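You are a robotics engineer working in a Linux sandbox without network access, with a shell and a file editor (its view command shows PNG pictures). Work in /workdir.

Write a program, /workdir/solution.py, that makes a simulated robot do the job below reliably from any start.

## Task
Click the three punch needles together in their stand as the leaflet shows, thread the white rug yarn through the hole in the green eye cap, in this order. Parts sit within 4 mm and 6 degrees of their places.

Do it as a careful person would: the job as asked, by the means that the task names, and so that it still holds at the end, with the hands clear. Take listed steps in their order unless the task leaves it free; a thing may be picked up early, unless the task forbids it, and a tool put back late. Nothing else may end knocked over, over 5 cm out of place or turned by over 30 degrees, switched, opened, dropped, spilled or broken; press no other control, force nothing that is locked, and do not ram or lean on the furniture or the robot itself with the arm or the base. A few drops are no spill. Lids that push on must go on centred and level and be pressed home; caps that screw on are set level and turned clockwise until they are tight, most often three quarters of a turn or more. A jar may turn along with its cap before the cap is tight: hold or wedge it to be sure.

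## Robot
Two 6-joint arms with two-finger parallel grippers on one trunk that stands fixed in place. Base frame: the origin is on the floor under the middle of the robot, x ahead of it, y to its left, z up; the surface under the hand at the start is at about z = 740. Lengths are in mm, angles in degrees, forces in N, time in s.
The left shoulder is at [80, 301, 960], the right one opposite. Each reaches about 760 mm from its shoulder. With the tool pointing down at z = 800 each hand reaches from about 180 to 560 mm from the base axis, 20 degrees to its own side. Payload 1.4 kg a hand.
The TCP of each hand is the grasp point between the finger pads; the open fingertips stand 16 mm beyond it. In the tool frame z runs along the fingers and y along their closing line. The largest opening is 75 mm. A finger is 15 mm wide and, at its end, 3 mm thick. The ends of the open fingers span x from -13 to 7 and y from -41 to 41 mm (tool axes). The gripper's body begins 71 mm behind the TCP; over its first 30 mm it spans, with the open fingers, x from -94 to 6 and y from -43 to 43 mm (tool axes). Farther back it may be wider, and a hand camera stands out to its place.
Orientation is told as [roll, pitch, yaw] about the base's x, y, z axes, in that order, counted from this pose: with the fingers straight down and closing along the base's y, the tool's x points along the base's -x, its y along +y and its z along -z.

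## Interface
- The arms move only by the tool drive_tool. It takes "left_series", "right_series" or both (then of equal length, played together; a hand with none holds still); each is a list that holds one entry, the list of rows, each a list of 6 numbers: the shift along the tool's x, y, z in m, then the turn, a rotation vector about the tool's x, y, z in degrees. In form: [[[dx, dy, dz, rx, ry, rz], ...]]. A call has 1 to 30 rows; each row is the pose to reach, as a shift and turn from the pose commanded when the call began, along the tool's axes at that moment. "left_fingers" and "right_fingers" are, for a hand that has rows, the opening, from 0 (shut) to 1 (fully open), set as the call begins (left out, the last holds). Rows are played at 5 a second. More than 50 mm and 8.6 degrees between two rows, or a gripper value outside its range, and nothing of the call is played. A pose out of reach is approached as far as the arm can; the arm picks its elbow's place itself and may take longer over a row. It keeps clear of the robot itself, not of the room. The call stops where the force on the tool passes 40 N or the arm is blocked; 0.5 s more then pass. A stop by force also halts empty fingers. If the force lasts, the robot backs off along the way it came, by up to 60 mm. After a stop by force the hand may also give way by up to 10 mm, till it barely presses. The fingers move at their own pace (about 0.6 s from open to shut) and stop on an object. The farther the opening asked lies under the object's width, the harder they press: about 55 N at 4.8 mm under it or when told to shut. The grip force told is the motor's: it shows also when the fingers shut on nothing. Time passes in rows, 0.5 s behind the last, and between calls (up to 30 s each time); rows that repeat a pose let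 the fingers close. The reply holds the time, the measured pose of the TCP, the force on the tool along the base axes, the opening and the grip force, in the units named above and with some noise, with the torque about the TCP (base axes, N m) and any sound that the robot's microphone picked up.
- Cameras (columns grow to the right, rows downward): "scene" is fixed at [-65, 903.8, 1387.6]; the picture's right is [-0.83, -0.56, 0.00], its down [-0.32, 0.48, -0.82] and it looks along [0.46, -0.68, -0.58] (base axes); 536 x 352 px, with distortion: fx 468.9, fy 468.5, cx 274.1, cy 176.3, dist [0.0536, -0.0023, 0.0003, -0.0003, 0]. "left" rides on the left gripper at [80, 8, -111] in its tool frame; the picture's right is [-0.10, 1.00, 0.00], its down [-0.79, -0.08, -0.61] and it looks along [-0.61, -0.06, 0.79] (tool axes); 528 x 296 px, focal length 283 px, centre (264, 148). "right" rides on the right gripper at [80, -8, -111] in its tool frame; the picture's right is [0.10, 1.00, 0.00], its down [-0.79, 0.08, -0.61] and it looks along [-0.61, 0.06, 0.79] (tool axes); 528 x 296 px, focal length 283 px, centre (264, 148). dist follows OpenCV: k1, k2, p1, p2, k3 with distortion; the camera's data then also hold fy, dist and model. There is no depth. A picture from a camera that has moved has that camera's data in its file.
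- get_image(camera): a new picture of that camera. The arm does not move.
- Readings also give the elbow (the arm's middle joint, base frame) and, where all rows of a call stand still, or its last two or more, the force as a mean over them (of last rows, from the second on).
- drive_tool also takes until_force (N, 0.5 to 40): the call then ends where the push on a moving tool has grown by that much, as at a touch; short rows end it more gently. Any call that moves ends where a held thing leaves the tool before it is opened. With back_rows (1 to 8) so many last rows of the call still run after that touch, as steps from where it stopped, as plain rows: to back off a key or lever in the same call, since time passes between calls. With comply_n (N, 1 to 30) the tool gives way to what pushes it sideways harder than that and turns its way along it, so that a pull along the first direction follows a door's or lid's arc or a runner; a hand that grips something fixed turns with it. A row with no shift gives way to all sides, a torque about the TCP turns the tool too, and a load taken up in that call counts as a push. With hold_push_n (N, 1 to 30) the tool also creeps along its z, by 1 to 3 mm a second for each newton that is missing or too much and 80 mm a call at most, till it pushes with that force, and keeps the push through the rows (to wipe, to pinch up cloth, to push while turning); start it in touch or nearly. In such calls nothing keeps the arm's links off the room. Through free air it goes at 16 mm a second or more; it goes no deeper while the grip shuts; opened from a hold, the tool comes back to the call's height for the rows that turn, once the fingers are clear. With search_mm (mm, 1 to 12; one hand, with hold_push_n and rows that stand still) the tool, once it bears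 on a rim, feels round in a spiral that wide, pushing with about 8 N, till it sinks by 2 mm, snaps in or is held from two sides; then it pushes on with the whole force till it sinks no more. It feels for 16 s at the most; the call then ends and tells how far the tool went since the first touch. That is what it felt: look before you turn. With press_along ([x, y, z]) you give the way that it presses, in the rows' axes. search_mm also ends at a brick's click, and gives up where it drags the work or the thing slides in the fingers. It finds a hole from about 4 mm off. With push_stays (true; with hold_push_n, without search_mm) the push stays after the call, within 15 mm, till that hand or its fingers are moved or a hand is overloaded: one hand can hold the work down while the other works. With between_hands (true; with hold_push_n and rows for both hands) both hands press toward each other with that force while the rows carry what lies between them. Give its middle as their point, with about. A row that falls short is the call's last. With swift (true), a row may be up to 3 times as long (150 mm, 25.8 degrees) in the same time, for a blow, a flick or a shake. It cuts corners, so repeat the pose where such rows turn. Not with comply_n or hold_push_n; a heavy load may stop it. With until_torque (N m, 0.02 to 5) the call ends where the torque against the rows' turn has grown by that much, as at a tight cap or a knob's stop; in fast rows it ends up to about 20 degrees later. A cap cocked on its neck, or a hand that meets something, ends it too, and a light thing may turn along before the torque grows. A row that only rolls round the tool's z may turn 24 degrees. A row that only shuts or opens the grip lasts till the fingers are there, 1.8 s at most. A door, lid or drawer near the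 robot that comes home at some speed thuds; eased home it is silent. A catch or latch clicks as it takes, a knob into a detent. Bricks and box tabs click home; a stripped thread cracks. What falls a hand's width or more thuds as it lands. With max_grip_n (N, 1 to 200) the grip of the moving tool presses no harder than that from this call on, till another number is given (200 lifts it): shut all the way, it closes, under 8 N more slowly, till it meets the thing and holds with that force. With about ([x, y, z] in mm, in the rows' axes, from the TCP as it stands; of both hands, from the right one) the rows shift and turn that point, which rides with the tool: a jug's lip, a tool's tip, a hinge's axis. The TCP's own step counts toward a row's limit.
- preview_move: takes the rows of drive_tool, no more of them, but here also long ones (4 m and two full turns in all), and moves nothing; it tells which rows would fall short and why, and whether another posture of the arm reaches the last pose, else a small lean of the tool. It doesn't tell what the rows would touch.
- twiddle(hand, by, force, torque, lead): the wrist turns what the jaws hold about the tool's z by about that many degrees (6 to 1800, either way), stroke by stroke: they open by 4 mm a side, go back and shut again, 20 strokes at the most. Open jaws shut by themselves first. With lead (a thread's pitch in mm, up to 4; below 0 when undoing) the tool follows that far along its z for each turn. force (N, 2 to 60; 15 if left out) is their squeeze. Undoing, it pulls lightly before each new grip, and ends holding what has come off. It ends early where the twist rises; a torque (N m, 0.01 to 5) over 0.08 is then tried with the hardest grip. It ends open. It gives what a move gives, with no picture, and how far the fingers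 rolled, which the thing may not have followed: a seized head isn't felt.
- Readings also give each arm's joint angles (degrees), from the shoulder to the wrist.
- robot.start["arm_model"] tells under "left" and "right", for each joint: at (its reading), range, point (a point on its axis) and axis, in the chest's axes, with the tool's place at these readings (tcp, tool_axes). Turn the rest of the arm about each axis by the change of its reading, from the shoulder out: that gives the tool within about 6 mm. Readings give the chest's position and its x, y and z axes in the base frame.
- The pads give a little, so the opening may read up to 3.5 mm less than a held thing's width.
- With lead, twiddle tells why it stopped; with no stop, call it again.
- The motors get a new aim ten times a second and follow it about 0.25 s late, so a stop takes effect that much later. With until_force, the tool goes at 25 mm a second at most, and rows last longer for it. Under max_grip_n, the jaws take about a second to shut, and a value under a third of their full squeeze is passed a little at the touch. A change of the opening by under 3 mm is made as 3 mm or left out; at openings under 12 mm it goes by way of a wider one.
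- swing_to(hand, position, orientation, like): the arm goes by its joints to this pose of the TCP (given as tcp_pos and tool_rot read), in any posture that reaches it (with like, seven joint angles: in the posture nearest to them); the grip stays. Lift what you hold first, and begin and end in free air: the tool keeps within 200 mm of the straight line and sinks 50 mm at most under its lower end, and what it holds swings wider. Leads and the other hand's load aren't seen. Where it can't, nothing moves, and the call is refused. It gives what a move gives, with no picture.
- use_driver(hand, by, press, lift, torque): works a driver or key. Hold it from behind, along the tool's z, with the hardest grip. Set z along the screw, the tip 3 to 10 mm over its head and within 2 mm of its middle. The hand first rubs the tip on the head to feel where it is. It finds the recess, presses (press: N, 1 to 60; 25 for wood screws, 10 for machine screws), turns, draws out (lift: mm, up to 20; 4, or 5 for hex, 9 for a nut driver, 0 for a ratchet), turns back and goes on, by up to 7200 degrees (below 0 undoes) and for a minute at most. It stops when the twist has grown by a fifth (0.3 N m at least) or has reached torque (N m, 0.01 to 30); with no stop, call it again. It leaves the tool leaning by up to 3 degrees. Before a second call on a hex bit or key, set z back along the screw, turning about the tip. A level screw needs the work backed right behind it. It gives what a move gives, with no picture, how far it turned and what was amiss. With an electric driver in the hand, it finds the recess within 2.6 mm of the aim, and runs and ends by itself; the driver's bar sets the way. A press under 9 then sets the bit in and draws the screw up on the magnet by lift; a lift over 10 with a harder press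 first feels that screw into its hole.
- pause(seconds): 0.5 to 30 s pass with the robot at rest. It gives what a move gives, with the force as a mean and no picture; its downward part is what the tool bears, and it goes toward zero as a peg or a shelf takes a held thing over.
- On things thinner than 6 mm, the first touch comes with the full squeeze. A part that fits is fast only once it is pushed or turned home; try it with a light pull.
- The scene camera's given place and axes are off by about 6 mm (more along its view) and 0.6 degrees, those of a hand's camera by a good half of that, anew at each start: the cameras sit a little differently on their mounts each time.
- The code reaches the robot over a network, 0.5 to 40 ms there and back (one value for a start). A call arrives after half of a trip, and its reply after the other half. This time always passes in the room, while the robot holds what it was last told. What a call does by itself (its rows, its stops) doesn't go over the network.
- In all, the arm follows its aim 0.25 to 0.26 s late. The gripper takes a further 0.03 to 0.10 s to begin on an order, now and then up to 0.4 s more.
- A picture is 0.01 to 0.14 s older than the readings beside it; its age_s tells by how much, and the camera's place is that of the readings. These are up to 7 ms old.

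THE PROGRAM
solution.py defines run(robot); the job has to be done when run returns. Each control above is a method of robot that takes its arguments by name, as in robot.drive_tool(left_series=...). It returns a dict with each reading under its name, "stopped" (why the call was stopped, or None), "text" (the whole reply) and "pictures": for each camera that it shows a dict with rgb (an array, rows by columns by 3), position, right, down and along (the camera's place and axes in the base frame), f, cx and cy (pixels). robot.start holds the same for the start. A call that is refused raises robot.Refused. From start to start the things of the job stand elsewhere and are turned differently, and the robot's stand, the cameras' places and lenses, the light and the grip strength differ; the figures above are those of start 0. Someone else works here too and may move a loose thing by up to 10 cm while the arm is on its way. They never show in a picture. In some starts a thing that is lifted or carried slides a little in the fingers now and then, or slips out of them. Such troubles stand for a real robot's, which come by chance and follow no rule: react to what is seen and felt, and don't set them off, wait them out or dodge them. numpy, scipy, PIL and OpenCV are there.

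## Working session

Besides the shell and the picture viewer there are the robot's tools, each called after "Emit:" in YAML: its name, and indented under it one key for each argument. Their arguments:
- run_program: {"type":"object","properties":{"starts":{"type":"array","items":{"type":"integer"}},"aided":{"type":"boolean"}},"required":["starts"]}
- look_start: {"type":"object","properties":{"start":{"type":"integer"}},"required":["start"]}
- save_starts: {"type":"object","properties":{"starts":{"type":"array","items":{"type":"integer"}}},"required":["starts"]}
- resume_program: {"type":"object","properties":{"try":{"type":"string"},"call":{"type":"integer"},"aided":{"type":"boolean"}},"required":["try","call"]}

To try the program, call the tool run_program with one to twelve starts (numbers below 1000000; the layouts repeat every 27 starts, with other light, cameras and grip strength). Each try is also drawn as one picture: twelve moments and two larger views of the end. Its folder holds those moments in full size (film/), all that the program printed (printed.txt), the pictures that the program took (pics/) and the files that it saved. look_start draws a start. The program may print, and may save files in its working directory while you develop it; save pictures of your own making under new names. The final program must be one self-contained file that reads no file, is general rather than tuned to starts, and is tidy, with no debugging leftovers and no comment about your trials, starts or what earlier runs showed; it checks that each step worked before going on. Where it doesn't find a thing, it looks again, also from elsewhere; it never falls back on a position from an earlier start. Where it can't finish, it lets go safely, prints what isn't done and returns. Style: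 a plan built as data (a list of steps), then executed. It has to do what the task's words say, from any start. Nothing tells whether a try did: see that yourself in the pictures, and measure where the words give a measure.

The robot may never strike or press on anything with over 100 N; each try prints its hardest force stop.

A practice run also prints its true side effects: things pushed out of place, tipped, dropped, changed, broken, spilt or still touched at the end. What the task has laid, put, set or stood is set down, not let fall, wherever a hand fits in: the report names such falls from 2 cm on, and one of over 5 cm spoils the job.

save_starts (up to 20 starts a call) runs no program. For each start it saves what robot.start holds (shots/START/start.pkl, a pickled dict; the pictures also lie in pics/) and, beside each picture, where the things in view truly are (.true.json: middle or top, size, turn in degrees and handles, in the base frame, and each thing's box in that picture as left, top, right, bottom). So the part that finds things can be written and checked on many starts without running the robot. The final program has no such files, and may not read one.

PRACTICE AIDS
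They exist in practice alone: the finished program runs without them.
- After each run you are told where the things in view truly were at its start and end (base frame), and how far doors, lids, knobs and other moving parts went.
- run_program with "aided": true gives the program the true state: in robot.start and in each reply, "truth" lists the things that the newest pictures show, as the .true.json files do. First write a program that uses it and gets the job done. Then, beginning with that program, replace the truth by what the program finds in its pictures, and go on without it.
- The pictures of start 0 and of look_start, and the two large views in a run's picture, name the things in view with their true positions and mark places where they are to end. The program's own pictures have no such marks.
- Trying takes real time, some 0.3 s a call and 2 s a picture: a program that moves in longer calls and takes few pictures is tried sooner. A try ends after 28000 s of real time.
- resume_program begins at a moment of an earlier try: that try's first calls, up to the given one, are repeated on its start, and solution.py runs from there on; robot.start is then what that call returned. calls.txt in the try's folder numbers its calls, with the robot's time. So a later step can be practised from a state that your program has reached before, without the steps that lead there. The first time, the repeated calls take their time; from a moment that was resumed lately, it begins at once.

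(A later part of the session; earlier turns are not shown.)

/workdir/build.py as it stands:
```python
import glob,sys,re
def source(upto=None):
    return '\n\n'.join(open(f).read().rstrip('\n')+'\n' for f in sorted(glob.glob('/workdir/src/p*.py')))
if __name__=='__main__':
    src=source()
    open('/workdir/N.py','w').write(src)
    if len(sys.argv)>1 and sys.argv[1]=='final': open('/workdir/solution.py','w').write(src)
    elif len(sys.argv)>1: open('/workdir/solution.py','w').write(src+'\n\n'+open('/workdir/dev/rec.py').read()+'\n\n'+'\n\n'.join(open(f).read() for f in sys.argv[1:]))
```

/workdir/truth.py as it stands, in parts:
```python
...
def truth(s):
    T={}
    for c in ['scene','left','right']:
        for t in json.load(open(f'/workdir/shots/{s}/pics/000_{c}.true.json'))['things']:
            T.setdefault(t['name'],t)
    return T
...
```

```bash
cd /workdir && cat src/pa*.py src/pb*.py src/pc*.py
```

```text
# ---------------------------------------------------------------- taking, seating and clicking a part

PRESS_FORCES = (5, 9, 12, 15, 17, 19, 21, 24, 27, 30, 30)
EASY_ENOUGH = 0.22


def read_eye(cell, name):
    """Look at a cap from above and turn its frame along the hole of its eye."""
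    target = carry(cell.place(name), EYE_CENTRE * UP)
    picture = cell.view(target, (0, 40), rate=lambda sights: 1 / (1 + (angle_between(sights, -UP) / 12) ** 2))
    if name not in picture.found:
        return False
    cell.belief.roll(name, eye_roll(picture, cell.place(name))[0])
    return True


def close_on(cell, name, grasp, grip):
    """Come down round a part, looking at it on the way, and shut the fingers on it."""
    hand, arm, hold = grasp.hand, cell.arms[grasp.hand], hold_for(grip, grasp.pitch)

    def target(height):
        return shifted(rolled(cell.place(name), grasp.roll) @ inverse(hold), height * UP)

    cell.park(OTHER[hand])
    arm.set_fingers(grip.opening)
    cell.go(hand, arm.joints_for(target(HOVER)))
    if name in cell.look(hand).missed and cell.parent(name) is None:
        raise Trouble(f"the {name} is not where it was")
    arm.slide(target(10))
    cell.look(hand)
    arm.slide(target(1), free=False)
    arm.settle(target(0), grip.pad, 1.0)
    arm.set_fingers(0)
    arm.hold_still(2)
    if not -3.5 < arm.gap - grip.width < 1.5:
        raise Trouble(f"the fingers did not shut on the {name}")


def let_go(cell, hand, opening):
    """Open a hand and lift it clear."""
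    arm = cell.arms[hand]
    arm.set_fingers(opening)
    arm.slide(shifted(arm.tool, HOVER * UP))


def check_hold(cell, name):
    """Make sure that a part is still in the fingers, and allow for its having slid."""
    hand = cell.parent(name)
    if cell.arms[hand].gap < GRIPS[PARTS[name].kind].width / 3:
        cell.forget(name)
        raise Trouble(f"the {name} slipped out of the fingers")
    cell.belief.loosen(name, (0.5, 0.05, 0.5, 0.1, 1.5, 0))


def pick(cell, name, grasp):
    arm = cell.arms[grasp.hand]
    close_on(cell, name, grasp, GRIPS[PARTS[name].kind])
    hold = inverse(arm.tool) @ rolled(cell.place(name), grasp.roll)
    hold = pose(about(1, math.degrees(math.atan2(hold[0, 2], hold[2, 2]))), pos(hold) * [1, 0, 1])
    cell.belief.put(name, hold, (1, 0.4, 1, 0.7, 3, 0.01), grasp.hand)
    arm.slide(shifted(arm.tool, HOVER * UP))
    check_hold(cell, name)
    cell.look(grasp.hand)


def sink(arm, target, point, down_to):
    """Lower a point of the tool in short steps to a height over its target; tells whether it got there."""
    for _ in range(14):
        height = -arm.miss(target(0), point)[2]
        if height < down_to:
            return True
        if arm.force[2] > 7:
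            break
        arm.creep(target(max(height - 2.5, down_to - 1.2)), point)
    return height < down_to + 1.5


def lay_down(cell, name, place):
    """Set a held part down on the table."""
    hand, part = cell.parent(name), PARTS[name]
    arm = cell.arms[hand]

    def target(height):
        return shifted(place @ inverse(cell.belief.relative(name)), height * UP)

    cell.go(hand, arm.joints_for(target(HOVER)))
    check_hold(cell, name)
    cell.look(hand)
    arm.slide(target(6))
    sink(arm, target, GRIPS[part.kind].pad, 1.2)
    cell.belief.put(name, *resting(part, place))
    let_go(cell, hand, GRIPS[part.kind].opening)


def seat(cell, name, roll):
    """Lower a held part onto what it belongs on, watched by the other hand's camera, and let go of it."""
    hand, part, support = cell.parent(name), PARTS[name], support_of(name)
    arm, watcher = cell.arms[hand], OTHER[hand]
    scores = seat_options(cell, hand, name, cell.belief.relative(name))
    scores = ndimage.uniform_filter1d(scores, 3, mode="wrap") * (scores > 0)
    roll = ROLLS[np.argmax(scores * (ROLLS % 180 == roll % 180) if part.kind == "cap" else scores)]
    enter = {"point": NEEDLE[part.colour], "handle": 10, "cap": 7}[part.kind]

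    def target(height):
        place = rolled(cell.place(support) @ seat_on_support(name), roll)
        return shifted(place @ inverse(cell.belief.relative(name)), height * UP)

    def mouth():
        return carry(cell.belief.relative(name), [0, 0, part.stages[0, 0]])

    cell.go(hand, arm.joints_for(target(enter + 25)))
    for _ in range(3):
        check_hold(cell, name)
        pictures = [cell.look(hand)]
        arm.slide(target(enter + 12))
        spot, own = carry(arm.tool, mouth()) - 6 * UP, pos(pictures[0].place)
        pictures.append(cell.view(spot, (45, 80), (watcher,), lambda sights: 0.3 + norm(np.cross(sights, unit(spot - own))) ** 2,
                                  arm_shapes(hand, arm.joints_for(target(0)), target(0), GRIPS[part.kind].opening)))
        if not any(name in picture.found for picture in pictures):
            raise Trouble(f"the {name} does not sit in the fingers as it did")
        if not any("stand" in picture.found for picture in pictures):
            raise Trouble("the stand is not where it was", "stand")
        for _ in range(2):
            arm.settle(target(enter + 4), mouth(), 0.8)
            check_hold(cell, name)
            cell.look(watcher)
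            cell.look(hand)
        arm.settle(target(enter + 3), mouth(), 1.0)
        if part.kind == "point":
            arm.slide(target(enter - 7), free=False, pace=4)
            if -arm.miss(target(enter - 7), mouth())[2] < 4:
                arm.slide(target(5), free=False, pace=6)
        if sink(arm, target, mouth(), 7 if part.kind == "point" else 2.2):
            break
        arm.slide(target(enter + 15))
    else:
        raise Trouble(f"the {name} does not go on")
    check_hold(cell, name)
    arm.set_fingers(GRIPS[part.kind].opening)
    cell.belief.put(name, seat_on_support(name), (0.3, 0.3, 0.1 if part.kind == "point" else 1, 0.5, 0.5, 0.01), support)
    cell.park(watcher)
    arm.slide(shifted(arm.tool, HOVER * UP))


def check_seated(cell, name):
    """Make sure by sight that a part stands in its place."""
    target, rate = carry(cell.place(name), cell.thing(name).middles().mean(0)), lambda sights: 1
    for _ in range(3):
        picture = cell.view(target, (0, 35) if PARTS[name].kind == "point" else (45, 70), rate=rate)
        if name in picture.found:
            return
        rate = from_elsewhere(picture, target)
    cell.forget(name)
    raise Trouble(f"the {name} is not in its place", name)


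def set_in_place(cell, name):
    """Take a part, if need be by way of a better place on the table, and seat it."""
    for relays_left in (2, 1, 0):
        locate(cell, name)
        if PARTS[name].kind == "cap":
            read_eye(cell, name)
        grasps, table = pick_grasps(cell, name), seat_table(cell, name)
        if not grasps:
            raise Trouble(f"no hand can get at the {name}")
        grasp = best_direct(grasps, table)
        if grasp.score > EASY_ENOUGH or not relays_left:
            break
        carrier, place = plan_relay(cell, name, grasps, table)
        if carrier.score < 1.5 * grasp.score:
            break
        pick(cell, name, carrier)
        lay_down(cell, name, place)
    if grasp.score <= 0:
        raise Trouble(f"no hand can both take and seat the {name}")
    pick(cell, name, grasp)
    seat(cell, name, grasp.roll)
    check_seated(cell, name)


def click(cell, name):
    """Press a part home until it is heard to snap in."""
    grasp, grip = plan_press(cell, name), PRESS_GRIPS[PARTS[name].kind]
    arm = cell.arms[grasp.hand]
    close_on(cell, name, grasp, grip)
    rest, goal, snaps = arm.aim.copy(), arm.tool, arm.snaps
    for force in PRESS_FORCES:
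        arm.lean(force, goal, grip.pad)
        if arm.snaps > snaps:
            break
    arm.send(np.linspace(arm.aim, rest, 6)[1:])
    let_go(cell, grasp.hand, grip.opening)
    cell.belief.put(name, seat_on_support(name), (0.2, 0.2, 0.2, 0.3, 0.3, 0.01), support_of(name))
    if arm.snaps == snaps:
        check_seated(cell, name)
        raise Trouble(f"the {name} did not click")


def eye_error(cell, name):
    """By how many degrees a cap's eye is turned from standing across the stand, as the middle one of three looks."""
    errors = []
    for _ in range(5):
        if len(errors) < 3 and read_eye(cell, name):
            errors.append(bearing(rot(cell.place(name))[:, 0]) - bearing(rot(cell.place("stand"))[:, 0]))
    if not errors:
        check_seated(cell, name)
        raise Trouble(f"the eye of the {name} cannot be made out")
    cell.belief.put(name, seat_on_support(name), (0.2, 0.2, 0.2, 0.3, 0.3, 0.01), support_of(name))
    return wrap(errors[0] + np.median(wrap(np.subtract(errors, errors[0]), 180)), 180)


def square_eye(cell, name):
    """Turn a needle by its cap until the eye stands as the leaflet shows it."""
    grip = PRESS_GRIPS["cap"]
    for allowed in (2.2, 2.5, 3, 3.5):
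        error = eye_error(cell, name)
        if abs(error) < allowed:
            return
        grasp = plan_press(cell, name)
        arm = cell.arms[grasp.hand]
        close_on(cell, name, grasp, grip)
        pivot = at(*carry(arm.tool, grip.pad))
        turns = np.linspace(0, -np.clip(error, -20, 20), 2 + int(min(abs(error), 20) / 5))[1:]
        for goal in rolled(pivot, turns) @ inverse(pivot) @ arm.tool:
            arm.creep(goal, grip.pad, rows=4)
        let_go(cell, grasp.hand, grip.opening)
    raise Trouble(f"the eye of the {name} does not come square")
# ---------------------------------------------------------------- finding the yarn

YARN_LEVEL = TABLE + 1.5


def strands(picture, width):
    """From 0 to 1, where a picture shows a white line on something darker, about so many pixels wide."""
    blue = cv2.GaussianBlur(picture.rgb[..., 2], (0, 0), 0.25 * width)
    size = 2 * round(width) + 3
    ground = cv2.morphologyEx(blue, cv2.MORPH_OPEN, cv2.getStructuringElement(cv2.MORPH_ELLIPSE, (size, size)))
    return np.clip(2.5 * (blue - ground) / (ground + 25) - 0.15, 0, 1) * paleness(picture) ** 0.5


def follow_strand(value, start, direction, step, most=1000.0):
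    """Points along a line on the table, as far as value(points) shows it."""
    path, turns = [start], np.arange(-44.0, 45, 4)
    while len(path) * step < most:
        ways = heading(direction + turns)
        values = value(path[-1] + ways[:, None] * step * np.array([0.7, 1.2, 1.8, 2.5])[:, None])
        k = np.argmax(values.mean(-1) * (1 - (turns / 90) ** 2))
        if values[k].max() < 0.22:
            break
        path.append(path[-1] + step * ways[k])
        direction += turns[k]
    path = np.array(path)
    return path[:1 + max([0, *np.flatnonzero(value(path) > 0.22)])]


def strand_through(value, seed, step):
    """The whole line that passes through a point."""
    directions = np.arange(0.0, 180, 10)
    probes = seed + heading(directions)[:, None] * step * np.linspace(-3, 3, 9)[:, None]
    direction = directions[value(probes).mean(-1).argmax()]
    return np.vstack([follow_strand(value, seed, direction + 180, step)[:0:-1], follow_strand(value, seed, direction, step)])


def spot_yarn(pictures, shapes):
    """The yarn on the table as a line of points that begins at its free end, or None."""
    total = weights = 0
    for picture in pictures:
        line, weight = in_plan(picture, strands(picture, 2.5), YARN_LEVEL, shapes)
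        total, weights = total + weight**2 * line, weights + weight**2
    wood = pale_plan(pictures, TABLE) < -0.2
    plan = (total / (weights + 0.002) * (ndimage.uniform_filter(1.0 * wood, 9) > 0.3)).astype(np.float32)

    def value(points):
        return lookup(plan, (points[..., :2] - PLAN_CORNER) / PLAN_STEP)

    fresh, ends = cv2.GaussianBlur(plan, (0, 0), 1.0), []
    while fresh.max() > 0.2:
        seed = plan_points(YARN_LEVEL).reshape(-1, 3)[fresh.argmax()]
        line = strand_through(value, seed, 4.0)
        for cell in np.round((line[:, :2] - PLAN_CORNER) / PLAN_STEP).astype(int):
            cv2.circle(fresh, tuple(map(int, cell)), 3, 0, -1)
        for way in (line, line[::-1]) if len(line) > 20 else ():
            ahead = way[0] + heading(bearing(way[0] - way[3]) + np.arange(-60, 61, 15)) * np.array([[[10]], [[20]], [[30]]])
            clear = lookup(wood.astype(np.float32), (ahead[..., :2] - PLAN_CORNER) / PLAN_STEP).mean()
            ends.append((clear**2 * value(way).sum(), way))
    return max(ends, key=lambda end: end[0])[1] if ends else None


def trace_end(pictures, root, reach=14.0):
    """The yarn in space, a point for each millimetre along the x of root, from near its origin to the tip."""
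    across = np.arange(-reach, reach + 0.1, 0.5)
    local = np.stack(np.meshgrid(np.arange(55.0), across, across, indexing="ij"), -1)
    value = 1
    for picture in pictures:
        width = 3 * picture.f[0] / norm(picture.local(pos(root)))
        image = cv2.GaussianBlur(strands(picture, width), (0, 0), 0.25 * width)
        value = value * lookup(image, picture.project(carry(root, local))) ** (1 / len(pictures))
    bends = -0.03 * np.sum(np.square(np.mgrid[-3:4, -3:4]), 0)
    totals = [-0.15 * np.sum(local[0] ** 2, -1)]
    for layer in value[1:]:
        totals.append(ndimage.grey_dilation(totals[-1], structure=bends, mode="constant", cval=-99) + layer - 0.35)
    cells = [np.unravel_index(np.argmax(totals), value.shape)]
    while cells[0][0] > 0:
        x, y, z = cells[0]
        dy, dz = np.unravel_index(np.argmax(np.pad(totals[x - 1], 3, constant_values=-99)[y:y + 7, z:z + 7] + bends), (7, 7))
        cells.insert(0, (x - 1, y + dy - 3, z + dz - 3))
    line = local[tuple(np.transpose(cells))]
    line[:, 1:] = ndimage.gaussian_filter1d(line[:, 1:], 1.0, axis=0, mode="nearest")
    return carry(root, line)


def watch(cell, hand, target, way):
    """Two pictures of a spot, square to a direction and to each other, with nothing pale behind it."""
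    q, cameras = cell.viewpoints(hand, target, (130, 230), (0, 62), 30000, 15.0)
    sights = unit(target - pos(cameras))
    spots = target + np.array([[-12], [0], [12]]) * way
    pale = cell.furniture.get("leaflet", []) + cell.furniture.get("skein", [])
    rays = spots[:, None, None] + sights[:, None] * np.arange(-130.0, 330, 8)[:, None]
    score = np.clip(clearance(rays, 0, pale, 20).min((0, 2)) / 15, 0.05, 1)
    score *= np.clip(clearance(rays[:, :, :15], 0, cell.arm_shapes(OTHER[hand]), 20)[1].min(-1) / 6, 0.02, 1)
    score *= (1 - (sights @ way) ** 2) ** 2 * 130 / norm(target - pos(cameras))
    best = np.argsort(-score)[:400]
    apart = np.minimum(np.abs(np.cross(sights[best, None], sights[best]) @ way), 0.85)
    pairs = apart**2 * score[best, None] * score[best] / (1 + norm(q[best, None] - q[best]) / 300)
    pairs /= 1 + norm(q[best, None] - cell.arms[hand].q) / 600
    pictures = []
    for k in best[list(np.unravel_index(pairs.argmax(), pairs.shape))]:
        cell.go(hand, q[k])
        pictures.append(cell.look(hand))
    return pictures
# ---------------------------------------------------------------- threading the eye

EYED = "green cap"
YARN_ROOT = at(7, 0, 14.3)  # where pinched yarn leaves the fingers, in the tool frame
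YARN_PAD = np.array([-2.0, 0, 10])  # where the fingers take an end that stands free
YARN_OUT, YARN_OPENING, PULL_LENGTH = 32, 14.0, 90.0


def eye_of(cell):
    """The middle of the eye, with x along its hole."""
    return cell.place(EYED) @ at(z=EYE_CENTRE)


def eye_shapes(cell):
    return [cell.shape(EYED), Box(eye_of(cell), np.array([2.0, 2 * EYE_RADIUS + 2, 2 * EYE_RADIUS + 2]))]


def frame_toward(way):
    """The attitude of a tool that points down with its x along a direction."""
    return frame_along(way)[..., [2, 0, 1]] * [1, -1, -1]


def scatter_about(rng, frame, limits, count):
    """Random attitudes, turned from a frame about its z, y and x in turn by at most the limits."""
    z, y, x = (rng.uniform(-1, 1, (count, 3)) * limits).T
    return frame @ about(2, z) @ about(1, y) @ about(0, x)


def offering(attitudes, point, spot):
    """Tool poses that bring a point of the tool to a spot."""
    return pose(attitudes, spot - spin(attitudes, point))


def plan_feed(cell, hand, held):
    """The score, direction and attitude of the best way to push an end, held as given, into the eye."""
    eye, offers = eye_of(cell), []
    for way, liking in ((rot(eye)[:, 0], 1), (-rot(eye)[:, 0], 0.7)):
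        attitudes = scatter_about(cell.rng, frame_toward(way), (38, 38, 125), 6000)
        slant = np.hypot(angle_between(spin(attitudes, held[-1] - held[-9]), way), 0.6 * angle_between(attitudes[..., 0], way))
        attitudes, slant = attitudes[slant < 40], slant[slant < 40]
        inside = offering(attitudes, held[4], pos(eye))
        stations = np.array([offering(attitudes, held[-1], pos(eye) - 14 * way), inside, inside @ at(-4, 0, -30)])
        scores = ease(cell, hand, stations, 3.0, cell.shapes([EYED]), eye_shapes(cell)) / (1 + (slant / 22) ** 2)
        scores *= liking * np.minimum(1 - attitudes[:, 2, 2] / 1.3, 1)
        offers.append((scores.max(), way, attitudes[scores.argmax()]))
    return max(offers, key=lambda offer: offer[0])


def plan_take(cell, hand, far):
    """The score and the tool pose of the best way to pinch an end that has come through the eye."""
    count, rng, along = 5000, cell.rng, unit(far[-1] - far[0])
    attitudes = scatter_about(rng, frame_toward(along), (0, 0, 100), count) @ about(2, rng.uniform(-30, 30, count))
    attitudes = attitudes @ about(1, rng.uniform(-65, 65, count)) @ about(2, rng.choice([0, 180], count))
    spots = rng.integers(len(far) // 3, len(far) - 1, count)
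    tools = offering(attitudes, YARN_PAD, far[spots])
    scores = ease(cell, hand, np.array([tools @ at(z=-30), tools, shifted(tools, 15 * along)]), YARN_OPENING,
                  cell.shapes([EYED]), eye_shapes(cell) + cell.arm_shapes(OTHER[hand]))
    scores *= np.minimum(1, (len(far) - spots) / 9) * (1 - np.abs(attitudes[..., 1] @ along))
    return scores.max(), tools[scores.argmax()]


def plan_pull(cell, hand, tool, way):
    """The score and the end pose of the best way for a pinching tool to draw the yarn on, away from the eye."""
    count, rng = 2500, cell.rng
    aside, length = rng.uniform(-75, 75, count), rng.uniform(0.4, 1, count) * PULL_LENGTH
    slope, bend = rng.uniform(-0.7, 0.2, count), rng.normal(size=(count, 3)) * 20
    moves = length[:, None] * unit(heading(bearing(way) + aside) + slope[:, None] * UP)
    stations = [offering(turn(f * bend) @ rot(tool), YARN_PAD, carry(tool, YARN_PAD) + f * moves) for f in (0.2, 0.4, 0.7, 1)]
    scores = ease(cell, hand, np.array([*stations, stations[-1] @ at(z=-25)]), 6.0, cell.shapes([EYED]), eye_shapes(cell))
    scores *= (length / PULL_LENGTH) ** 2 / (1 + (aside / 70) ** 2 + (slope + 0.45) ** 2 + (norm(bend) / 100) ** 2)
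    return scores.max(), stations[-1][scores.argmax()]
```

```bash
cd /workdir && cat dev/rec.py dev/trace.py dev/ylib.py dev/exp4.py dev/exp6.py dev/ed.py dev/fake.py dev/load.py dev/looks.py truth.py; ls dev runs
```

```text
import pickle,sys,time,traceback
sys.path.insert(0,'/workdir/dev')
class Recorder:
    """Logs every call and reply to rec.pkl."""
    def __init__(self,robot):
        self._r=robot;self.start=robot.start;self.Refused=robot.Refused;self._f=open('rec.pkl','wb');self.n=0
        pickle.dump(('start',{},dict(robot.start)),self._f)
    def __getattr__(self,name):
        def call(**kw):
            r=getattr(self._r,name)(**kw);self.n+=1;self.last=r
            pickle.dump((name,kw,dict(r)),self._f);self._f.flush();return r
        return call
LOG=[None]
def log(*a):
    if LOG[0] is None: LOG[0]=open('log.txt','w')
    with np.printoptions(precision=2,suppress=True,linewidth=220): print(*a,file=LOG[0],flush=True)
class Pick(pickle.Pickler):
    def persistent_id(self,o):
        if isinstance(o,type) and globals().get(o.__name__) is o and o.__module__==Cell.__module__: return 'class:'+o.__name__
        if isinstance(o,Recorder): return 'robot'
class Unpick(pickle.Unpickler):
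    def persistent_load(self,k): return self.robot if k=='robot' else globals()[k[6:]]
def checkpoint(cell,name,extra=None):
    with open(f'ck_{name}.pkl','wb') as f: Pick(f).dump((cell.robot.n,cell,extra))
    log('checkpoint',name,'call',cell.robot.n)
def restore(robot,path):
    u=Unpick(open(path,'rb'));u.robot=robot;n,cell,extra=u.load()
    if robot is not None: robot.n=n
    return cell,extra
def tname(n): return 'needle stand' if n=='stand' else n.replace(' point',' needle point').replace(' handle',' needle handle').replace(' cap',' eye cap')
def centre_of(name,T):
    if name=='stand': return carry(T,[0,0,-23])
    st=THINGS[name].stages;return carry(T,[0,0,(st[:,0].min()+st[:,1].max())/2])
def overlay(cell,p,scale=2):
    im=cv2.resize(np.clip(p.rgb,0,255).astype(np.uint8),None,fx=scale,fy=scale,interpolation=cv2.INTER_CUBIC)
    for n in cell.known():
        T=cell.belief.place(n,p.postures)
        P=np.vstack([d.outline(carry(inverse(T),pos(p.place)))[0] for d in THINGS[n].drums]);P=carry(T,P);P=P[p.shows(P)]
        for u in p.project(P): cv2.circle(im,tuple(int(x) for x in np.round((u+.5)*scale-.5)),0,(255,255,0) if n in p.found else (255,0,255),-1)
    return im[...,::-1]
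SHOT=[0]
def shot(cell,p,tag=''):
    SHOT[0]+=1;cv2.imwrite(f'o{SHOT[0]:03d}_{tag}.png',overlay(cell,p))
def truth_of(cell,name):
    for t in getattr(cell.robot,'last',{}).get('truth',[]) or []:
        if t['name']==tname(name): return t
import copy
LOOKS=[None]
def keep_look(cell,B,p,n):
    if LOOKS[0] is None: LOOKS[0]=open('looks.pkl','wb')
    q=copy.copy(p);q.rgb=p.rgb.astype(np.uint8);q.maps={};q.found={}
    Pick(LOOKS[0]).dump((SHOT[0]+1,n,B,q,cell.furniture,{h:a.gap for h,a in cell.arms.items()},cell.robot.last.get('truth')));LOOKS[0].flush()
DEPTH=[0];FOCUS=['']
def traced(fn,show=True):
    def call(*a,**k):
        args=[x for x in a if isinstance(x,(str,Grasp))];cell=a[0]
        if args and args[0] in THINGS: FOCUS[0]=args[0]
        log('  '*DEPTH[0]+f'>{fn.__name__}',*[f'{x.hand} p{x.pitch} r{x.roll:.0f} s{x.score:.2f}' if isinstance(x,Grasp) else x for x in args],f'[call {cell.robot.n}]');DEPTH[0]+=1
        try: r=fn(*a,**k)
        except Trouble as e: log('  '*DEPTH[0]+'TROUBLE',e);raise
        finally: DEPTH[0]-=1
        if isinstance(r,Grasp): log('  '*DEPTH[0]+' ->',f'{r.hand} p{r.pitch} r{r.roll:.0f} s{r.score:.2f}')
        return r
    return call
def trace_all(names):
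    for n in names: globals()[n]=traced(globals()[n])
    look=Cell.look
    def new_look(cell,hand,*a,**k):
        n=FOCUS[0];before=cell.place(n) if n in cell.known() else None
        B=copy.deepcopy(cell.belief);p=look(cell,hand,*a,**k);keep_look(cell,B,p,n);shot(cell,p,n.replace(' ','_'));msg=''
        if before is not None:
            t=truth_of(cell,n);ts=truth_of(cell,'stand')
            if ts: GAUGE[0]=centre_of('stand',cell.place('stand'))-ts['centre']
            P=cell.place(n);s=p.found.get(n)
            msg=f"{n}: {'%d/%d'%(s.hits,s.looked) if s else '-'} moved {norm(pos(P)-pos(before)):.1f}"
            if t: msg+=f" err {np.round(centre_of(n,P)-GAUGE[0]-t['centre'],1)} tilt {angle_between(P[:3,2],UP):.0f}/{t['tilt']} yaw {t['yaw']:.0f} z {t['centre'][2]:.0f}"
        log('  '*DEPTH[0]+f'look {SHOT[0]} {hand[0]} found {len(p.found)} missed {p.missed}',msg);return p
    Cell.look=new_look
    lean=Arm.lean
    def new_lean(arm,force,goal,point):
        try: lean(arm,force,goal,point)
        finally: log('  '*DEPTH[0]+f'lean {force} f',arm.force.round(1),'is',(-arm.miss(goal,point)).round(1),'lead',(arm.aim-arm.motor).round(1),'snaps',arm.snaps)
    Arm.lean=new_lean
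    creep=Arm.creep
    def new_creep(arm,goal,point=(0,0,0),*a,**k):
        q=arm.q;creep(arm,goal,point,*a,**k)
        if VERBOSE[0]: log('  '*DEPTH[0]+'creep',(-arm.miss(goal,point)).round(1),'f',arm.force.round(1),'dq',(arm.q-q).round(1))
    Arm.creep=new_creep
    fingers=Arm.set_fingers
    def new_fingers(arm,opening,**k):
        fingers(arm,opening,**k);log('  '*DEPTH[0]+f'fingers {arm.hand[0]} {opening} -> {arm.gap} f',arm.force.round(1))
    Arm.set_fingers=new_fingers
GAUGE=[np.zeros(3)];VERBOSE=[False]
def raw(cell,hand,tag):
    p=cell.snap(hand);SHOT[0]+=1;cv2.imwrite(f'o{SHOT[0]:03d}_{tag}.png',p.rgb[...,::-1].astype(np.uint8));keep_look(cell,cell.belief,p,tag);return p
def near_end(p,line):
    img=strands(p,3*p.f[0]/norm(p.local(line[0])));value=lambda P:lookup(img,p.project(P))*p.shows(P)
    seeds=line[8]+np.array([(x,y,0) for x in range(-8,9) for y in range(-8,9)]);seed=seeds[value(seeds).argmax()]
    L=strand_through(value,seed,1.5);return min((L,L[::-1]),key=lambda w:norm(w[0]-line[0]))
def view(cell,hand,target,dist,slants,score=None,count=3000):
    q,c=cell.viewpoints(hand,target,dist,slants,count);k=np.argmin(norm(q-cell.arms[hand].q)/100+(score(c) if score else 0));cell.go(hand,q[k])
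def raw(cell,hand,tag):
    p=cell.snap(hand);SHOT[0]+=1;cv2.imwrite(f'o{SHOT[0]:03d}_{tag}.png',p.rgb[...,::-1]);keep_look(cell,cell.belief,p,tag);return p
def near_end(p,line):
    img=strands(p,3*p.f[0]/norm(p.local(line[0])));value=lambda P:lookup(img,p.project(P))*p.shows(P)
    seeds=line[8]+np.array([(x,y,0) for x in range(-8,9) for y in range(-8,9)]);seed=seeds[value(seeds).argmax()]
    L=strand_through(value,seed,1.5);return min((L,L[::-1]),key=lambda w:norm(w[0]-line[0]))
def view(cell,hand,target,dist,slants,score=None,count=3000):
    q,c=cell.viewpoints(hand,target,dist,slants,count);k=np.argmin(norm(q-cell.arms[hand].q)/100+(score(c) if score else 0));cell.go(hand,q[k])
def run(robot):
    robot=Recorder(robot);cell,_=restore(robot,'/workdir/runs/021_start0/ck_blue_cap.pkl');trace_all([]);VERBOSE[0]=True
    try:
        arm=cell.arms['right'];view(cell,'right',np.array([430,-200,742.]),(280,320),(0,15));p=raw(cell,'right','wide')
        line=spot_yarn([p],[])[0];log('end',line[0],len(line))
        view(cell,'right',line[4],(150,180),(0,10));p=raw(cell,'right','close');line=near_end(p,line);log('end',line[0],len(line))
        OUT=25
        def target(h):
            a,b=line[round(OUT/1.5)],line[round((OUT+14)/1.5)];x=unit(a-b);R=np.column_stack([x,np.cross(-UP,x),-UP])
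            return pose(R,(a+b)/2*[1,1,0]+(TABLE+h)*UP)@at(1.2,0,-15.5)
        arm.set_fingers(16);cell.go('right',arm.joints_for(target(35)));p=raw(cell,'right','hover');line=near_end(p,line);log('end',line[0],len(line))
        arm.slide(target(6));p=raw(cell,'right','low');line2=near_end(p,line);log('end',line2[0],len(line2))
        checkpoint(cell,'low',line)
        for h in (3,1,-1,-2,-3,-4):
            arm.creep(target(h));arm.hold_still(3);log(h,'tip z',carry(arm.tool,[0,0,15.5])[2],arm.force)
            if arm.force[2]>4.5: break
        raw(cell,'right','down');arm.set_fingers(0);arm.hold_still(2);raw(cell,'right','shut')
        arm.slide(shifted(arm.tool,60*UP));raw(cell,'right','up');log('gap',arm.gap)
        eye=carry(cell.place('blue cap'),[0,0,EYE_CENTRE]);log('eye',eye)
        T=pose(about(2,-90)@TOOL_DOWN,[380,-60,915]);cell.go('right',arm.joints_for(T));raw(cell,'right','there')
        tip=carry(arm.tool,[12,0,14])
        view(cell,'left',tip,(130,170),(65,90),lambda c:-5*np.abs(c[:,:3,2]@arm.tool[:3,1]),20000);p=raw(cell,'left','side');log('cam',pos(p.place),p.project(tip))
        checkpoint(cell,'held')
    except Exception: log(traceback.format_exc());print(traceback.format_exc()[-300:])
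def show_line(cell,pics,line,tag):
    ims=[]
    for p in pics:
        u=np.round(p.project(line[len(line)//2])).astype(int);h=50;s=4
        im=cv2.copyMakeBorder(p.rgb.clip(0,255).astype(np.uint8)[...,::-1],300,300,300,300,0)
        im=cv2.resize(im[u[1]+300-h:u[1]+300+h,u[0]+300-h:u[0]+300+h],None,fx=s,fy=s,interpolation=cv2.INTER_CUBIC)
        ring=np.vstack([carry(cell.place(n),EYE_CENTRE*UP+EYE_RADIUS*heading(np.arange(0,360,30.))[:,[2,0,1]]) for n in cell.known() if n.endswith('cap')])
        for P,c in ((line,(0,0,255)),(ring,(0,255,255))):
            for v in p.project(P): cv2.circle(im,tuple(int(x) for x in np.round(np.clip((v-u+h+.5)*s-.5,-999,999))),1,c,-1)
        ims.append(im)
    SHOT[0]+=1;cv2.imwrite(f'y{SHOT[0]:03d}_{tag}.png',np.vstack(ims))
def run(robot):
    robot=Recorder(robot);cell,(d,sp)=restore(robot,'/workdir/runs/024_start0/ck_held.pkl');trace_all([]);VERBOSE[0]=True;FOCUS[0]='blue cap'
    try:
        log(list(cell.furniture));arm=cell.arms['right'];N='blue cap'
        cell.belief.loosen(N,(.5,.5,.3,.3,.3,0))
        eye=lambda:carry(cell.place(N),[0,0,EYE_CENTRE]);way=d*cell.place(N)[:3,0]
        R=np.column_stack([way,np.cross(-UP,way),-UP])@about(0,sp)@about(2,12)
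        T=lambda e,g=0:pose(R,eye()-g*way-R@e)
        tip=np.array([29.5,-5.2,14]);cell.look('right');arm.slide(T(tip,14));cell.look('right')
        for attempt in range(3):
            pics=watch(cell,'left',carry(arm.tool,[22,0,14]),way);line=trace_end(pics,arm.tool@at(7,0,14));show_line(cell,pics,line,'before')
            E=carry(inverse(arm.tool),line);log('held',E[[0,len(E)//2,-1]],len(E));tip=E[-1]
            for _ in range(2): arm.settle(T(tip,4.5),tip,.6,6,LAX);cell.look('right')
            log('miss',arm.miss(T(tip,4.5),tip));p=cell.look('left');show_line(cell,[p],carry(arm.tool,E),'mouth')
            for k in (-4,-10,-16,3): arm.creep(T(E[k]),E[k],LAX,5)
            pics=watch(cell,'left',eye(),way);line=trace_end(pics,arm.tool@at(7,0,14));show_line(cell,pics,line,'after')
            L=carry(inverse(cell.place(N)@at(z=EYE_CENTRE)),line);k=np.abs(L[:,0]).argmin();log('cross',L[k],'tip',L[-1])
            if norm(L[k])<4.2 and d*L[-1,0]>12: break
            arm.slide(T(tip,14));cell.look('right')
        checkpoint(cell,'in',(d,sp))
        arm.set_fingers(8);raw(cell,'left','let');arm.slide(arm.tool@at(-4,0,-30),pace=4);raw(cell,'left','back');robot.pause(seconds=30);raw(cell,'left','wait');robot.pause(seconds=30)
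        pics=watch(cell,'left',eye(),way);line=trace_end(pics,pose(frame_along(way)[:,[2,0,1]],eye()),20);show_line(cell,pics,line,'free');checkpoint(cell,'let',(d,sp))
    except Exception: log(traceback.format_exc());print(traceback.format_exc()[-300:])
def sub(f,a,b,n=1):
    f=f if '/' in f else 'src/'+[x for x in __import__('os').listdir('src') if x.startswith(f)][0]
    s=open(f).read();assert a in s,(f,a);open(f,'w').write(s.replace(a,b,n))
def between(f,a,b,new):
    f=f if '/' in f else 'src/'+[x for x in __import__('os').listdir('src') if x.startswith(f)][0]
    s=open(f).read();i=s.index(a);j=s.index(b,i+1) if b else len(s);open(f,'w').write(s[:i]+new+s[j:])
from load import *
class R0:
    def __init__(s,k): s.start=TR.start(k)
def fake(s,done=9):
    cell=Cell(R0(s));T=TR.truth(s);st=T['needle stand']
    cell.belief.put('stand',pose(about(2,st['yaw']),[*st['centre'][:2],STAND_TOP]),[.1]*6)
    for n in list(PARTS)[:done]: cell.belief.put(n,seat_on_support(n),[.1]*6,support_of(n))
    cell.furniture={}
    if 'needle leaflet' in T:
        L=T['needle leaflet'];R=about(2,L['yaw']+90);cell.furniture['leaflet']=leaflet_shapes(pose(R,[*(np.array(L['centre'])-96*R[:,0])[:2],TABLE]))
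    for n,k in (('point block','point block'),('handle rest','handle rest'),('skein','rug wool skein')):
        if k in T: cell.furniture[n]=[Box(pose(about(2,T[k]['yaw']),T[k]['centre']),np.array(T[k]['size']))]
    for a in cell.arms.values(): a.motor=PARK.copy();a.gap=0
    return cell
import sys;sys.path.insert(0,'/workdir');sys.path.insert(0,'/workdir/dev')
from N import *
import pickle
np.set_printoptions(precision=2,suppress=True,linewidth=220)
def records(d):
    f=open(f'/workdir/runs/{d}/rec.pkl','rb')
    while True:
        try: yield pickle.load(f)
        except Exception: return
import truth as TR,time
class Still:
    def __init__(self,d): self.start=next(records(d))[2]
def load_survey(d):
    cell=Cell(Still(d));pics=[]
    for D in pickle.load(open(f'/workdir/runs/{d}/survey.pkl','rb')):
        p=Picture.__new__(Picture);p.__dict__.update(D);p.rgb=p.rgb.astype(np.float32);pics.append(p)
    return cell,pics
def tname(n): return 'needle stand' if n=='stand' else n.replace(' point',' needle point').replace(' handle',' needle handle').replace(' cap',' eye cap')
def centre_of(name,T):
    if name=='stand': return carry(T,[0,0,-23])
    st=THINGS[name].stages;return carry(T,[0,0,(st[:,0].min()+st[:,1].max())/2])
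def draw(cell,p,names=None,scale=2,edges=True):
    im=cv2.resize(np.clip(p.rgb,0,255).astype(np.uint8),None,fx=scale,fy=scale,interpolation=cv2.INTER_CUBIC)
    for n in names or cell.known():
        T=cell.belief.place(n,p.postures)
        P=np.vstack([d.outline(carry(inverse(T),pos(p.place)))[0] for d in THINGS[n].drums]);P=carry(T,P);P=P[p.shows(P)]
        for u in p.project(P): cv2.circle(im,tuple(int(x) for x in np.round((u+.5)*scale-.5)),0,(255,255,0) if n in p.found else (255,0,255),-1)
    return im[...,::-1]
from load import *
import N
class Un(pickle.Unpickler):
    def persistent_load(self,k): return None if k=='robot' else getattr(N,k[6:])
class FakeArm: pass
def looks(d):
    f=open(f'/workdir/runs/{d}/looks.pkl','rb')
    while True:
        try: k,n,B,p,furn,gaps,T=Un(f).load()
        except EOFError: return
        cell=Cell.__new__(Cell);cell.belief=B;cell.furniture=furn;cell.arms={};cell.rng=np.random.default_rng(0)
        for h in HANDS:
            a=FakeArm();a.q=p.postures[h];a.gap=gaps[h];a.tool=B.tool(h,a.q);cell.arms[h]=a
        p.rgb=p.rgb.astype(np.float32);p.after=p.place;cell.situate(p)
        yield k,n,cell,p,{t['name']:t for t in T or []}
def crop(p,point,half=22,scale=5,pts=None,col=(0,255,255)):
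    u=np.round(p.project(point)).astype(int);im=cv2.copyMakeBorder(p.rgb.clip(0,255).astype(np.uint8)[...,::-1],200,200,200,200,0)
    im=cv2.resize(im[u[1]+200-half:u[1]+200+half,u[0]+200-half:u[0]+200+half],None,fx=scale,fy=scale,interpolation=cv2.INTER_CUBIC)
    if pts is not None:
        for v in p.project(pts): cv2.circle(im,tuple(int(x) for x in np.round((v-u+half+.5)*scale-.5)),1,col,-1)
    return im
import json,pickle,numpy as np
def truth(s):
    T={}
    for c in ['scene','left','right']:
        for t in json.load(open(f'/workdir/shots/{s}/pics/000_{c}.true.json'))['things']:
            T.setdefault(t['name'],t)
    return T
def start(s): return pickle.load(open(f'/workdir/shots/{s}/start.pkl','rb'))
dev:
band.py
body.py
cal1.py
cal2.py
cal3.py
cal4.py
cal5.py
cal6.py
cal7.py
calib.py
ed.py
exp1.py
exp2.py
exp3.py
exp4.py
exp5.py
exp6.py
fake.py
fine.py
fine2.py
fine3.py
fine4.py
load.py
looks.py
push.py
rec.py
stiff.py
stiff2.py
survey.py
t_aim.py
t_body.py
t_eye.py
t_feed.py
t_feed2.py
t_feed3.py
t_find.py
t_furn.py
t_green.py
t_lead.py
t_leaf.py
t_mosaic.py
t_plan.py
t_y2.py
t_yarn.py
t_z.py
trace.py
ylib.py

runs:
002_start1
004_start0
005_start1
005_start2
006_start2
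007_start0
007_start18
007_start22
007_start5
007_start6
007_start9
008_start0
009_start0
009_start1
010_start0
010_start1
011_start0
011_start1
011_start12
011_start16
011_start20
011_start23
011_start3
011_start7
012_start0
013_start0
014_start0
015_start0
016_start0
017_start0
018_start0
019_start0
020_start0
021_start0
022_start0
023_start0
024_start0
025_start0
026_start0
027_start0
```

View /workdir/start0/pics/000_scene.png

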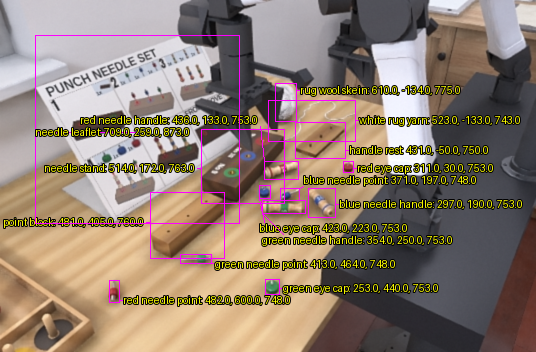

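```bash
cd /workdir && export OMP_NUM_THREADS=1 OPENBLAS_NUM_THREADS=1 && cat dev/t_find.py dev/survey.py dev/exp3.py && python3 build.py && python3 -c "import N" && cat runs/027_start0/log.txt | cut -c1-170 | head -70
```

```text
from load import *
import plot
def one(d):
    s=int(d.split('start')[1])%27;cell,pics=load_survey(d);t=time.time();views=calibrate(cell,pics);T=TR.truth(s);out=[f'{d} {time.time()-t:.0f}s']
    for p,f in views: p.found=f
    for n in THINGS:
        if n not in cell.known(): out.append(n+' MISSING');continue
        P=cell.place(n);e=centre_of(n,P)-T[tname(n)]['centre']
        out.append(f"{n[0]+n[-3:]}{np.round(e,1).tolist()} t{angle_between(P[:3,2],UP)-T[tname(n)]['tilt']:.0f} v{sum(n in f for _,f in views)}")
    plot.grid([draw(cell,p,scale=1) for p in pics],3,f'/workdir/v/f{s}.png')
    pickle.dump((cell.belief,[p.place for p in pics]),open(f'/workdir/runs/{d}/belief.pkl','wb'))
    return ' | '.join(out)
if __name__=='__main__':
    from multiprocessing import Pool
    for o in Pool(2).imap(one,[a.split('/')[-1] for a in sys.argv[1:]]): print(o)
def run(robot):
    robot=Recorder(robot);cell=Cell(robot)
    pics=take_survey(cell)
    for p in pics: p.rgb=p.rgb.astype(np.uint8)
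    pickle.dump([p.__dict__ for p in pics],open('survey.pkl','wb'))
def run(robot):
    robot=Recorder(robot);cell,_=restore(robot,'/workdir/runs/020_start0/ck_blue_handle.pkl')
    trace_all(['inspect','pick','seat','click','plan_press']);VERBOSE[0]=True
    for n in ('blue point','blue handle'): cell.belief.put(n,seat_on_support(n),(.3,.3,.1,.3,.3,.01),support_of(n))
    try:
        for name in ('blue cap',):
            cell.belief.put(name,*resting(PARTS[name],cell.place(name)))
            inspect(cell,name,'left');log('eye',bearing(cell.place(name)[:3,0]));G=plan_grasps(cell,name);pick(cell,name,G[0]);seat(cell,name,G[0]);inspect(cell,name,G[0].hand);log('eye',bearing(cell.place(name)[:3,0]))
            click(cell,name);inspect(cell,name,G[0].hand);log('eye',bearing(cell.place(name)[:3,0]))
            cell.park('left');checkpoint(cell,name.replace(' ','_'))
    except Exception: log(traceback.format_exc());print(traceback.format_exc()[-300:])
['leaflet', 'skein', 'point block', 'handle rest']
look 1 r found 3 missed [] blue cap: 15/26 moved 0.8 err [ 0.8 -0.2  1. ] tilt 0/0 yaw -80 z 896
look 2 r found 3 missed [] blue cap: 19/30 moved 0.4 err [ 0.9 -0.3  0.6] tilt 1/0 yaw -80 z 896
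look 3 l found 4 missed ['blue handle'] blue cap: 30/33 moved 1.1 err [-0.1 -0.   0.9] tilt 1/0 yaw -80 z 896
look 4 l found 3 missed ['blue handle'] blue cap: 40/40 moved 0.4 err [ 0.2 -0.   0.7] tilt 1/0 yaw -80 z 896
held [[ 7.   -0.18 14.65]
 [19.   -2.   15.  ]
 [30.   -3.5  15.  ]] 24
creep [-0.8 -0.5 -0.7  1.9  1.5  2.9] f [-1.1 -1.2 -1.7] dq [ 0.   0.   0.4 -0.7 -3.7  1.2]
creep [-1.1  0.3 -0.2  2.3  1.3  3.1] f [0.2 0.9 1. ] dq [ 0.   0.1  0.1 -0.6 -0.2  0. ]
creep [-0.5 -0.6  0.1  2.4  1.3  2.8] f [1.  1.1 0.5] dq [ 0.   0.   0.  -0.   0.3  0.2]
creep [-0.6 -0.6 -0.   2.5  1.4  2.8] f [ 0.1 -0.1  1. ] dq [0.  0.  0.  0.1 0.  0.1]
creep [-0.6 -0.6 -0.   2.5  1.4  2.8] f [ 0.  -0.5  1.2] dq [0. 0. 0. 0. 0. 0.]
creep [-0.6 -0.6 -0.   2.5  1.4  2.8] f [ 0.3 -0.3  0.8] dq [0. 0. 0. 0. 0. 0.]
look 6 r found 2 missed ['blue cap'] blue cap: - moved 0.1 err [0.2 0.  0.6] tilt 1/0 yaw -80 z 896
creep [-0.5  0.3  0.6  2.9  1.2  2.8] f [0.6 1.8 1.4] dq [ 0.  -0.   0.5 -1.1  0.  -0. ]
creep [ 0.4 -1.4 -1.4  1.9  1.3  2.4] f [-0.5 -0.2 -1. ] dq [ 0.  -0.  -0.1  0.6  0.6 -0.5]
creep [-1.   0.5 -0.7  2.5  1.4  3. ] f [-1.1  1.2  0.8] dq [ 0.   0.   0.1 -0.2 -0.7  0.4]
creep [-0.6  0.5  0.3  2.8  1.2  2.9] f [-0.7  0.1  2. ] dq [ 0.   0.1 -0.  -0.4  0.1  0. ]
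creep [ 0.1 -1.6 -2.6  1.8  1.3  2.4] f [ 1.8  2.  -1.3] dq [ 0.   0.   0.   0.6  0.6 -0.4]
creep [-2.1  2.7  0.7  3.1  1.3  3.6] f [0.5 0.6 1.7] dq [ 0.   0.   0.  -0.8 -1.4  0.4]
look 7 r found 2 missed ['blue cap'] blue cap: - moved 0.1 err [0.2 0.  0.5] tilt 1/0 yaw -80 z 896
miss [ 1.34 -3.28 -0.08 -2.97 -1.58 -3.56]
look 8 l found 3 missed ['blue handle'] blue cap: 39/40 moved 0.0 err [0.2 0.1 0.5] tilt 1/0 yaw -80 z 896
creep [-0.4 -0.8 -2.4 -1.7  0.3  4.9] f [-3.1 -4.9  0. ] dq [ 0.  -0.1 -0.9  0.6  0.  -5.2]
creep [-0.1  0.8  0.6 -4.4 -0.8  7.2] f [-2.1 -1.8 -0.7] dq [ 0.  -0.  -1.1  0.1 -1.3 -4. ]
creep [ 0.3 -1.   0.5  0.3  2.1  7.2] f [-1.2 -2.1  0.8] dq [ 0.   0.  -0.7  2.5 -1.7  6.1]
creep [-0.3  0.4 -0.8 -4.4  0.9  9.8] f [-1.3 -0.8  0.8] dq [ 0.   0.  -1.   0.6 -1.2 -5.5]
look 10 l found 3 missed ['red handle', 'blue handle'] blue cap: 22/34 moved 0.1 err [0.3 0.1 0.5] tilt 1/0 yaw -80 z 896
look 11 l found 3 missed ['blue handle', 'blue cap'] blue cap: - moved 0.0 err [0.3 0.1 0.5] tilt 1/0 yaw -80 z 896
cross [ 0.21 -0.14  1.14] tip [19.26  2.85  0.04]
checkpoint in call 247
fingers r 8 -> 8.2 f [-0.6 -1.4 -0. ]
look 16 l found 4 missed ['blue handle'] blue cap: 36/40 moved 0.2 err [0.1 0.  0.5] tilt 1/0 yaw -80 z 896
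look 17 l found 3 missed ['blue handle', 'red cap'] blue cap: 36/40 moved 0.2 err [0.2 0.1 0.4] tilt 1/0 yaw -80 z 896
checkpoint let call 258
```

```bash
cd /workdir && export OMP_NUM_THREADS=1 OPENBLAS_NUM_THREADS=1 && python3 - <<'E'
import truth as TR,numpy as np
for s in range(27):
    T=TR.truth(s);st=T['needle stand'];y=T.get('white rug yarn');k=T.get('rug wool skein')
    print(s,'stand',np.round(st['centre'][:2]),round(st['yaw']),'skein',k and np.round(k['centre'][:2]),'yarn',y and np.round(y['centre'][:2]),y and np.round(y['size'][:2]),y and [np.round(c[:2]).astype(int).tolist() for c in y.get('corners',[])])
E
time python3 dev/t_find.py runs/011_start{0,1,3,7,12,16,20,23}
```

```text
011_start0 13s | sand[-11.2, 0.4, -0.2] t0 v9 | rint[-10.5, 2.4, 0.0] t0 v1 | bint[-11.6, 1.4, 0.0] t-0 v7 | gint[-9.9, -4.0, 8.9] t24 v2 | rdle[-11.2, 1.0, 0.0] t-0 v6 | bdle[-11.6, 0.5, -0.0] t-0 v3 | gdle[-11.3, 0.7, -0.0] t-0 v6 | rcap[-11.2, 0.6, 0.0] t0 v5 | bcap[-10.8, 0.9, 0.0] t0 v7 | gcap[-11.1, 1.7, -0.0] t0 v3
011_start1 13s | sand[-11.3, -3.7, -0.1] t0 v8 | rint[-10.0, -3.7, -0.1] t-0 v3 | blue point MISSING | gint[-10.4, -3.5, 0.0] t-0 v7 | rdle[-11.9, -3.5, 0.1] t-0 v6 | blue handle MISSING | gdle[-11.9, -4.0, -0.1] t-0 v7 | rcap[-10.0, -0.8, -0.0] t0 v2 | bcap[-10.4, -4.0, -0.0] t0 v5 | gcap[-10.8, -3.8, 0.0] t0 v2Traceback (most recent call last):
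  File "<stdin>", line 4, in <module>
KeyError: 'size'
multiprocessing.pool.RemoteTraceback: 
"""
Traceback (most recent call last):
  File "/workdir/dev/t_find.py", line 4, in one
    s=int(d.split('start')[1])%27;cell,pics=load_survey(d);t=time.time();views=calibrate(cell,pics);T=TR.truth(s);out=[f'{d} {time.time()-t:.0f}s']
                                                                               ~~~~~~~~~^^^^^^^^^^^
  File "/workdir/N.py", line 1646, in calibrate
    raise Trouble("the stand is not in sight of both hands")
N.Trouble: the stand is not in sight of both hands
"""

The above exception was the direct cause of the following exception:

Traceback (most recent call last):
  File "/workdir/dev/t_find.py", line 15, in <module>
    for o in Pool(2).imap(one,[a.split('/')[-1] for a in sys.argv[1:]]): print(o)
             ~~~~~~~~~~~~^^^^^^^^^^^^^^^^^^^^^^^^^^^^^^^^^^^^^^^^^^^^^^
N.Trouble: the stand is not in sight of both hands

real	0m13.996s
user	0m26.071s
sys	0m0.975s
```

```bash
cd /workdir && export OMP_NUM_THREADS=1 OPENBLAS_NUM_THREADS=1 && python3 - <<'E'
import truth as TR,numpy as np
for s in range(27):
    T=TR.truth(s);st=T['needle stand'];y=T.get('white rug yarn');k=T.get('rug wool skein')
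    print(s,'stand',np.round(st['centre'][:2]),round(st['yaw']),'skein',k and np.round(k['centre'][:2]),k and round(k['yaw']),'yarn',y and [np.round(c[:2]).astype(int).tolist() for c in y.get('corners',[])])
E
cat dev/t_feed3.py | head -30
```

```text
0 stand [514. 172.] 98 skein [ 610. -134.] -60 yarn [[603, -63], [523, 10], [424, -241], [534, -262]]
1 stand [450. 218.] -7 skein None None yarn [[733, 10], [614, 74], [594, -194], [705, -182]]
2 stand [460.  79.] -1 skein None None yarn [[715, -125], [614, -36], [535, -292], [646, -306]]
3 stand [359. 187.] -53 skein None None yarn [[758, -119], [748, -22], [474, -235], [563, -267]]
4 stand [347. 202.] 12 skein [ 702. -175.] -90 yarn [[702, -97], [607, -1], [510, -251], [620, -273]]
5 stand [446. 230.] -90 skein [ 335. -161.] 4 yarn [[530, -110], [528, -94], [260, -146], [261, -166]]
6 stand [446. 130.] -90 skein [ 590. -206.] -95 yarn [[596, -128], [510, -24], [392, -265], [499, -296]]
7 stand [491.  80.] -92 skein None None yarn [[689, -182], [602, -79], [487, -322], [595, -351]]
8 stand [342. 175.] 76 skein None None yarn [[715, -95], [646, 20], [492, -199], [593, -246]]
9 stand [437. 170.] -89 skein [ 617. -184.] -65 yarn [[570, -18], [527, 2], [424, -241], [534, -262]]
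10 stand [422.  63.] 162 skein [ 620. -369.] -167 yarn [[696, -354], [670, -275], [505, -261], [547, -371]]
11 stand [446. 130.] -90 skein [ 610. -241.] -91 yarn [[610, -163], [517, -66], [416, -315], [526, -338]]
12 stand [456. 236.] -87 skein None None yarn [[712, 73], [578, 63], [424, -191], [528, -214]]
13 stand [489. 185.] -18 skein [ 654. -150.] -92 yarn [[656, -72], [566, 28], [458, -218], [567, -244]]
14 stand [517. 127.] 1 skein None None yarn [[762, -105], [752, -44], [527, -166], [584, -219]]
15 stand [546. 180.] -90 skein None None yarn [[759, -288], [755, -94], [628, -49], [651, -317]]
16 stand [494.  86.] -84 skein None None yarn [[716, -306], [692, -268], [490, -287], [488, -363]]
17 stand [496. 130.] -90 skein [ 659. -185.] -104 yarn [[677, -112], [572, -41], [474, -291], [584, -312]]
18 stand [496. 230.] -90 skein [629. -71.] -104 yarn [[665, 23], [649, 31], [464, -145], [470, -146]]
19 stand [446. 230.] -90 skein [648. -67.] -128 yarn [[693, -9], [561, 46], [424, -191], [528, -214]]
20 stand [398. 307.] 17 skein [623. -24.] -141 yarn [[682, 21], [620, 91], [474, -141], [580, -168]]
21 stand [506.  77.] -87 skein None None yarn [[653, -314], [615, -124], [482, -103], [552, -362]]
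22 stand [469. 236.] -90 skein [ 646. -143.] -88 yarn [[643, -64], [546, 29], [456, -224], [566, -242]]
23 stand [461. 169.] -179 skein [648. -60.] -24 yarn [[713, -155], [579, -28], [524, -191], [625, -208]]
24 stand [437. 133.] -87 skein [ 613. -219.] -113 yarn [[640, -148], [530, -50], [424, -291], [534, -312]]
25 stand [496. 280.] -90 skein None None yarn [[745, 78], [666, 187], [533, -46], [638, -83]]
26 stand [373. 335.] 83 skein None None yarn [[750, 55], [674, 167], [533, -62], [637, -103]]
from fake import *
x=np.arange(32.);held=np.column_stack([7+x,-.005*x**2,14.5+0*x])
def one(s):
    cell=fake(s);t=time.time();o=f'{s:2d}'
    for hand in ('right','left'):
        sc,way,R=plan_feed(cell,hand,held);e=eye_of(cell);T=offering(R,held[4],pos(e))
        o+=f' | {hand[0]} {sc:.2f} {"out" if way@e[:3,0]>0 else "in "} tip {angle_between(R@(held[-1]-held[-9]),way):2.0f} down {angle_between(R[:,2],-UP):3.0f}'
        if sc>0:
            cell.arms[hand].motor=cell.arms[hand].joints_for(T);s2,P=plan_take(cell,OTHER[hand],carry(T,held[4:]));cell.arms[hand].motor=PARK.copy()
            s3,E=plan_pull(cell,OTHER[hand],shifted(P,10*way),way)
            o+=f' take {s2:.2f} down {angle_between(P[:3,2],-UP):3.0f} pull {s3:.2f} {norm(carry(E,YARN_PAD)-pos(e)):3.0f}'
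    return o+f' {time.time()-t:.0f}s'
from multiprocessing import Pool
for o in Pool(2).imap(one,range(27)): print(o)
```

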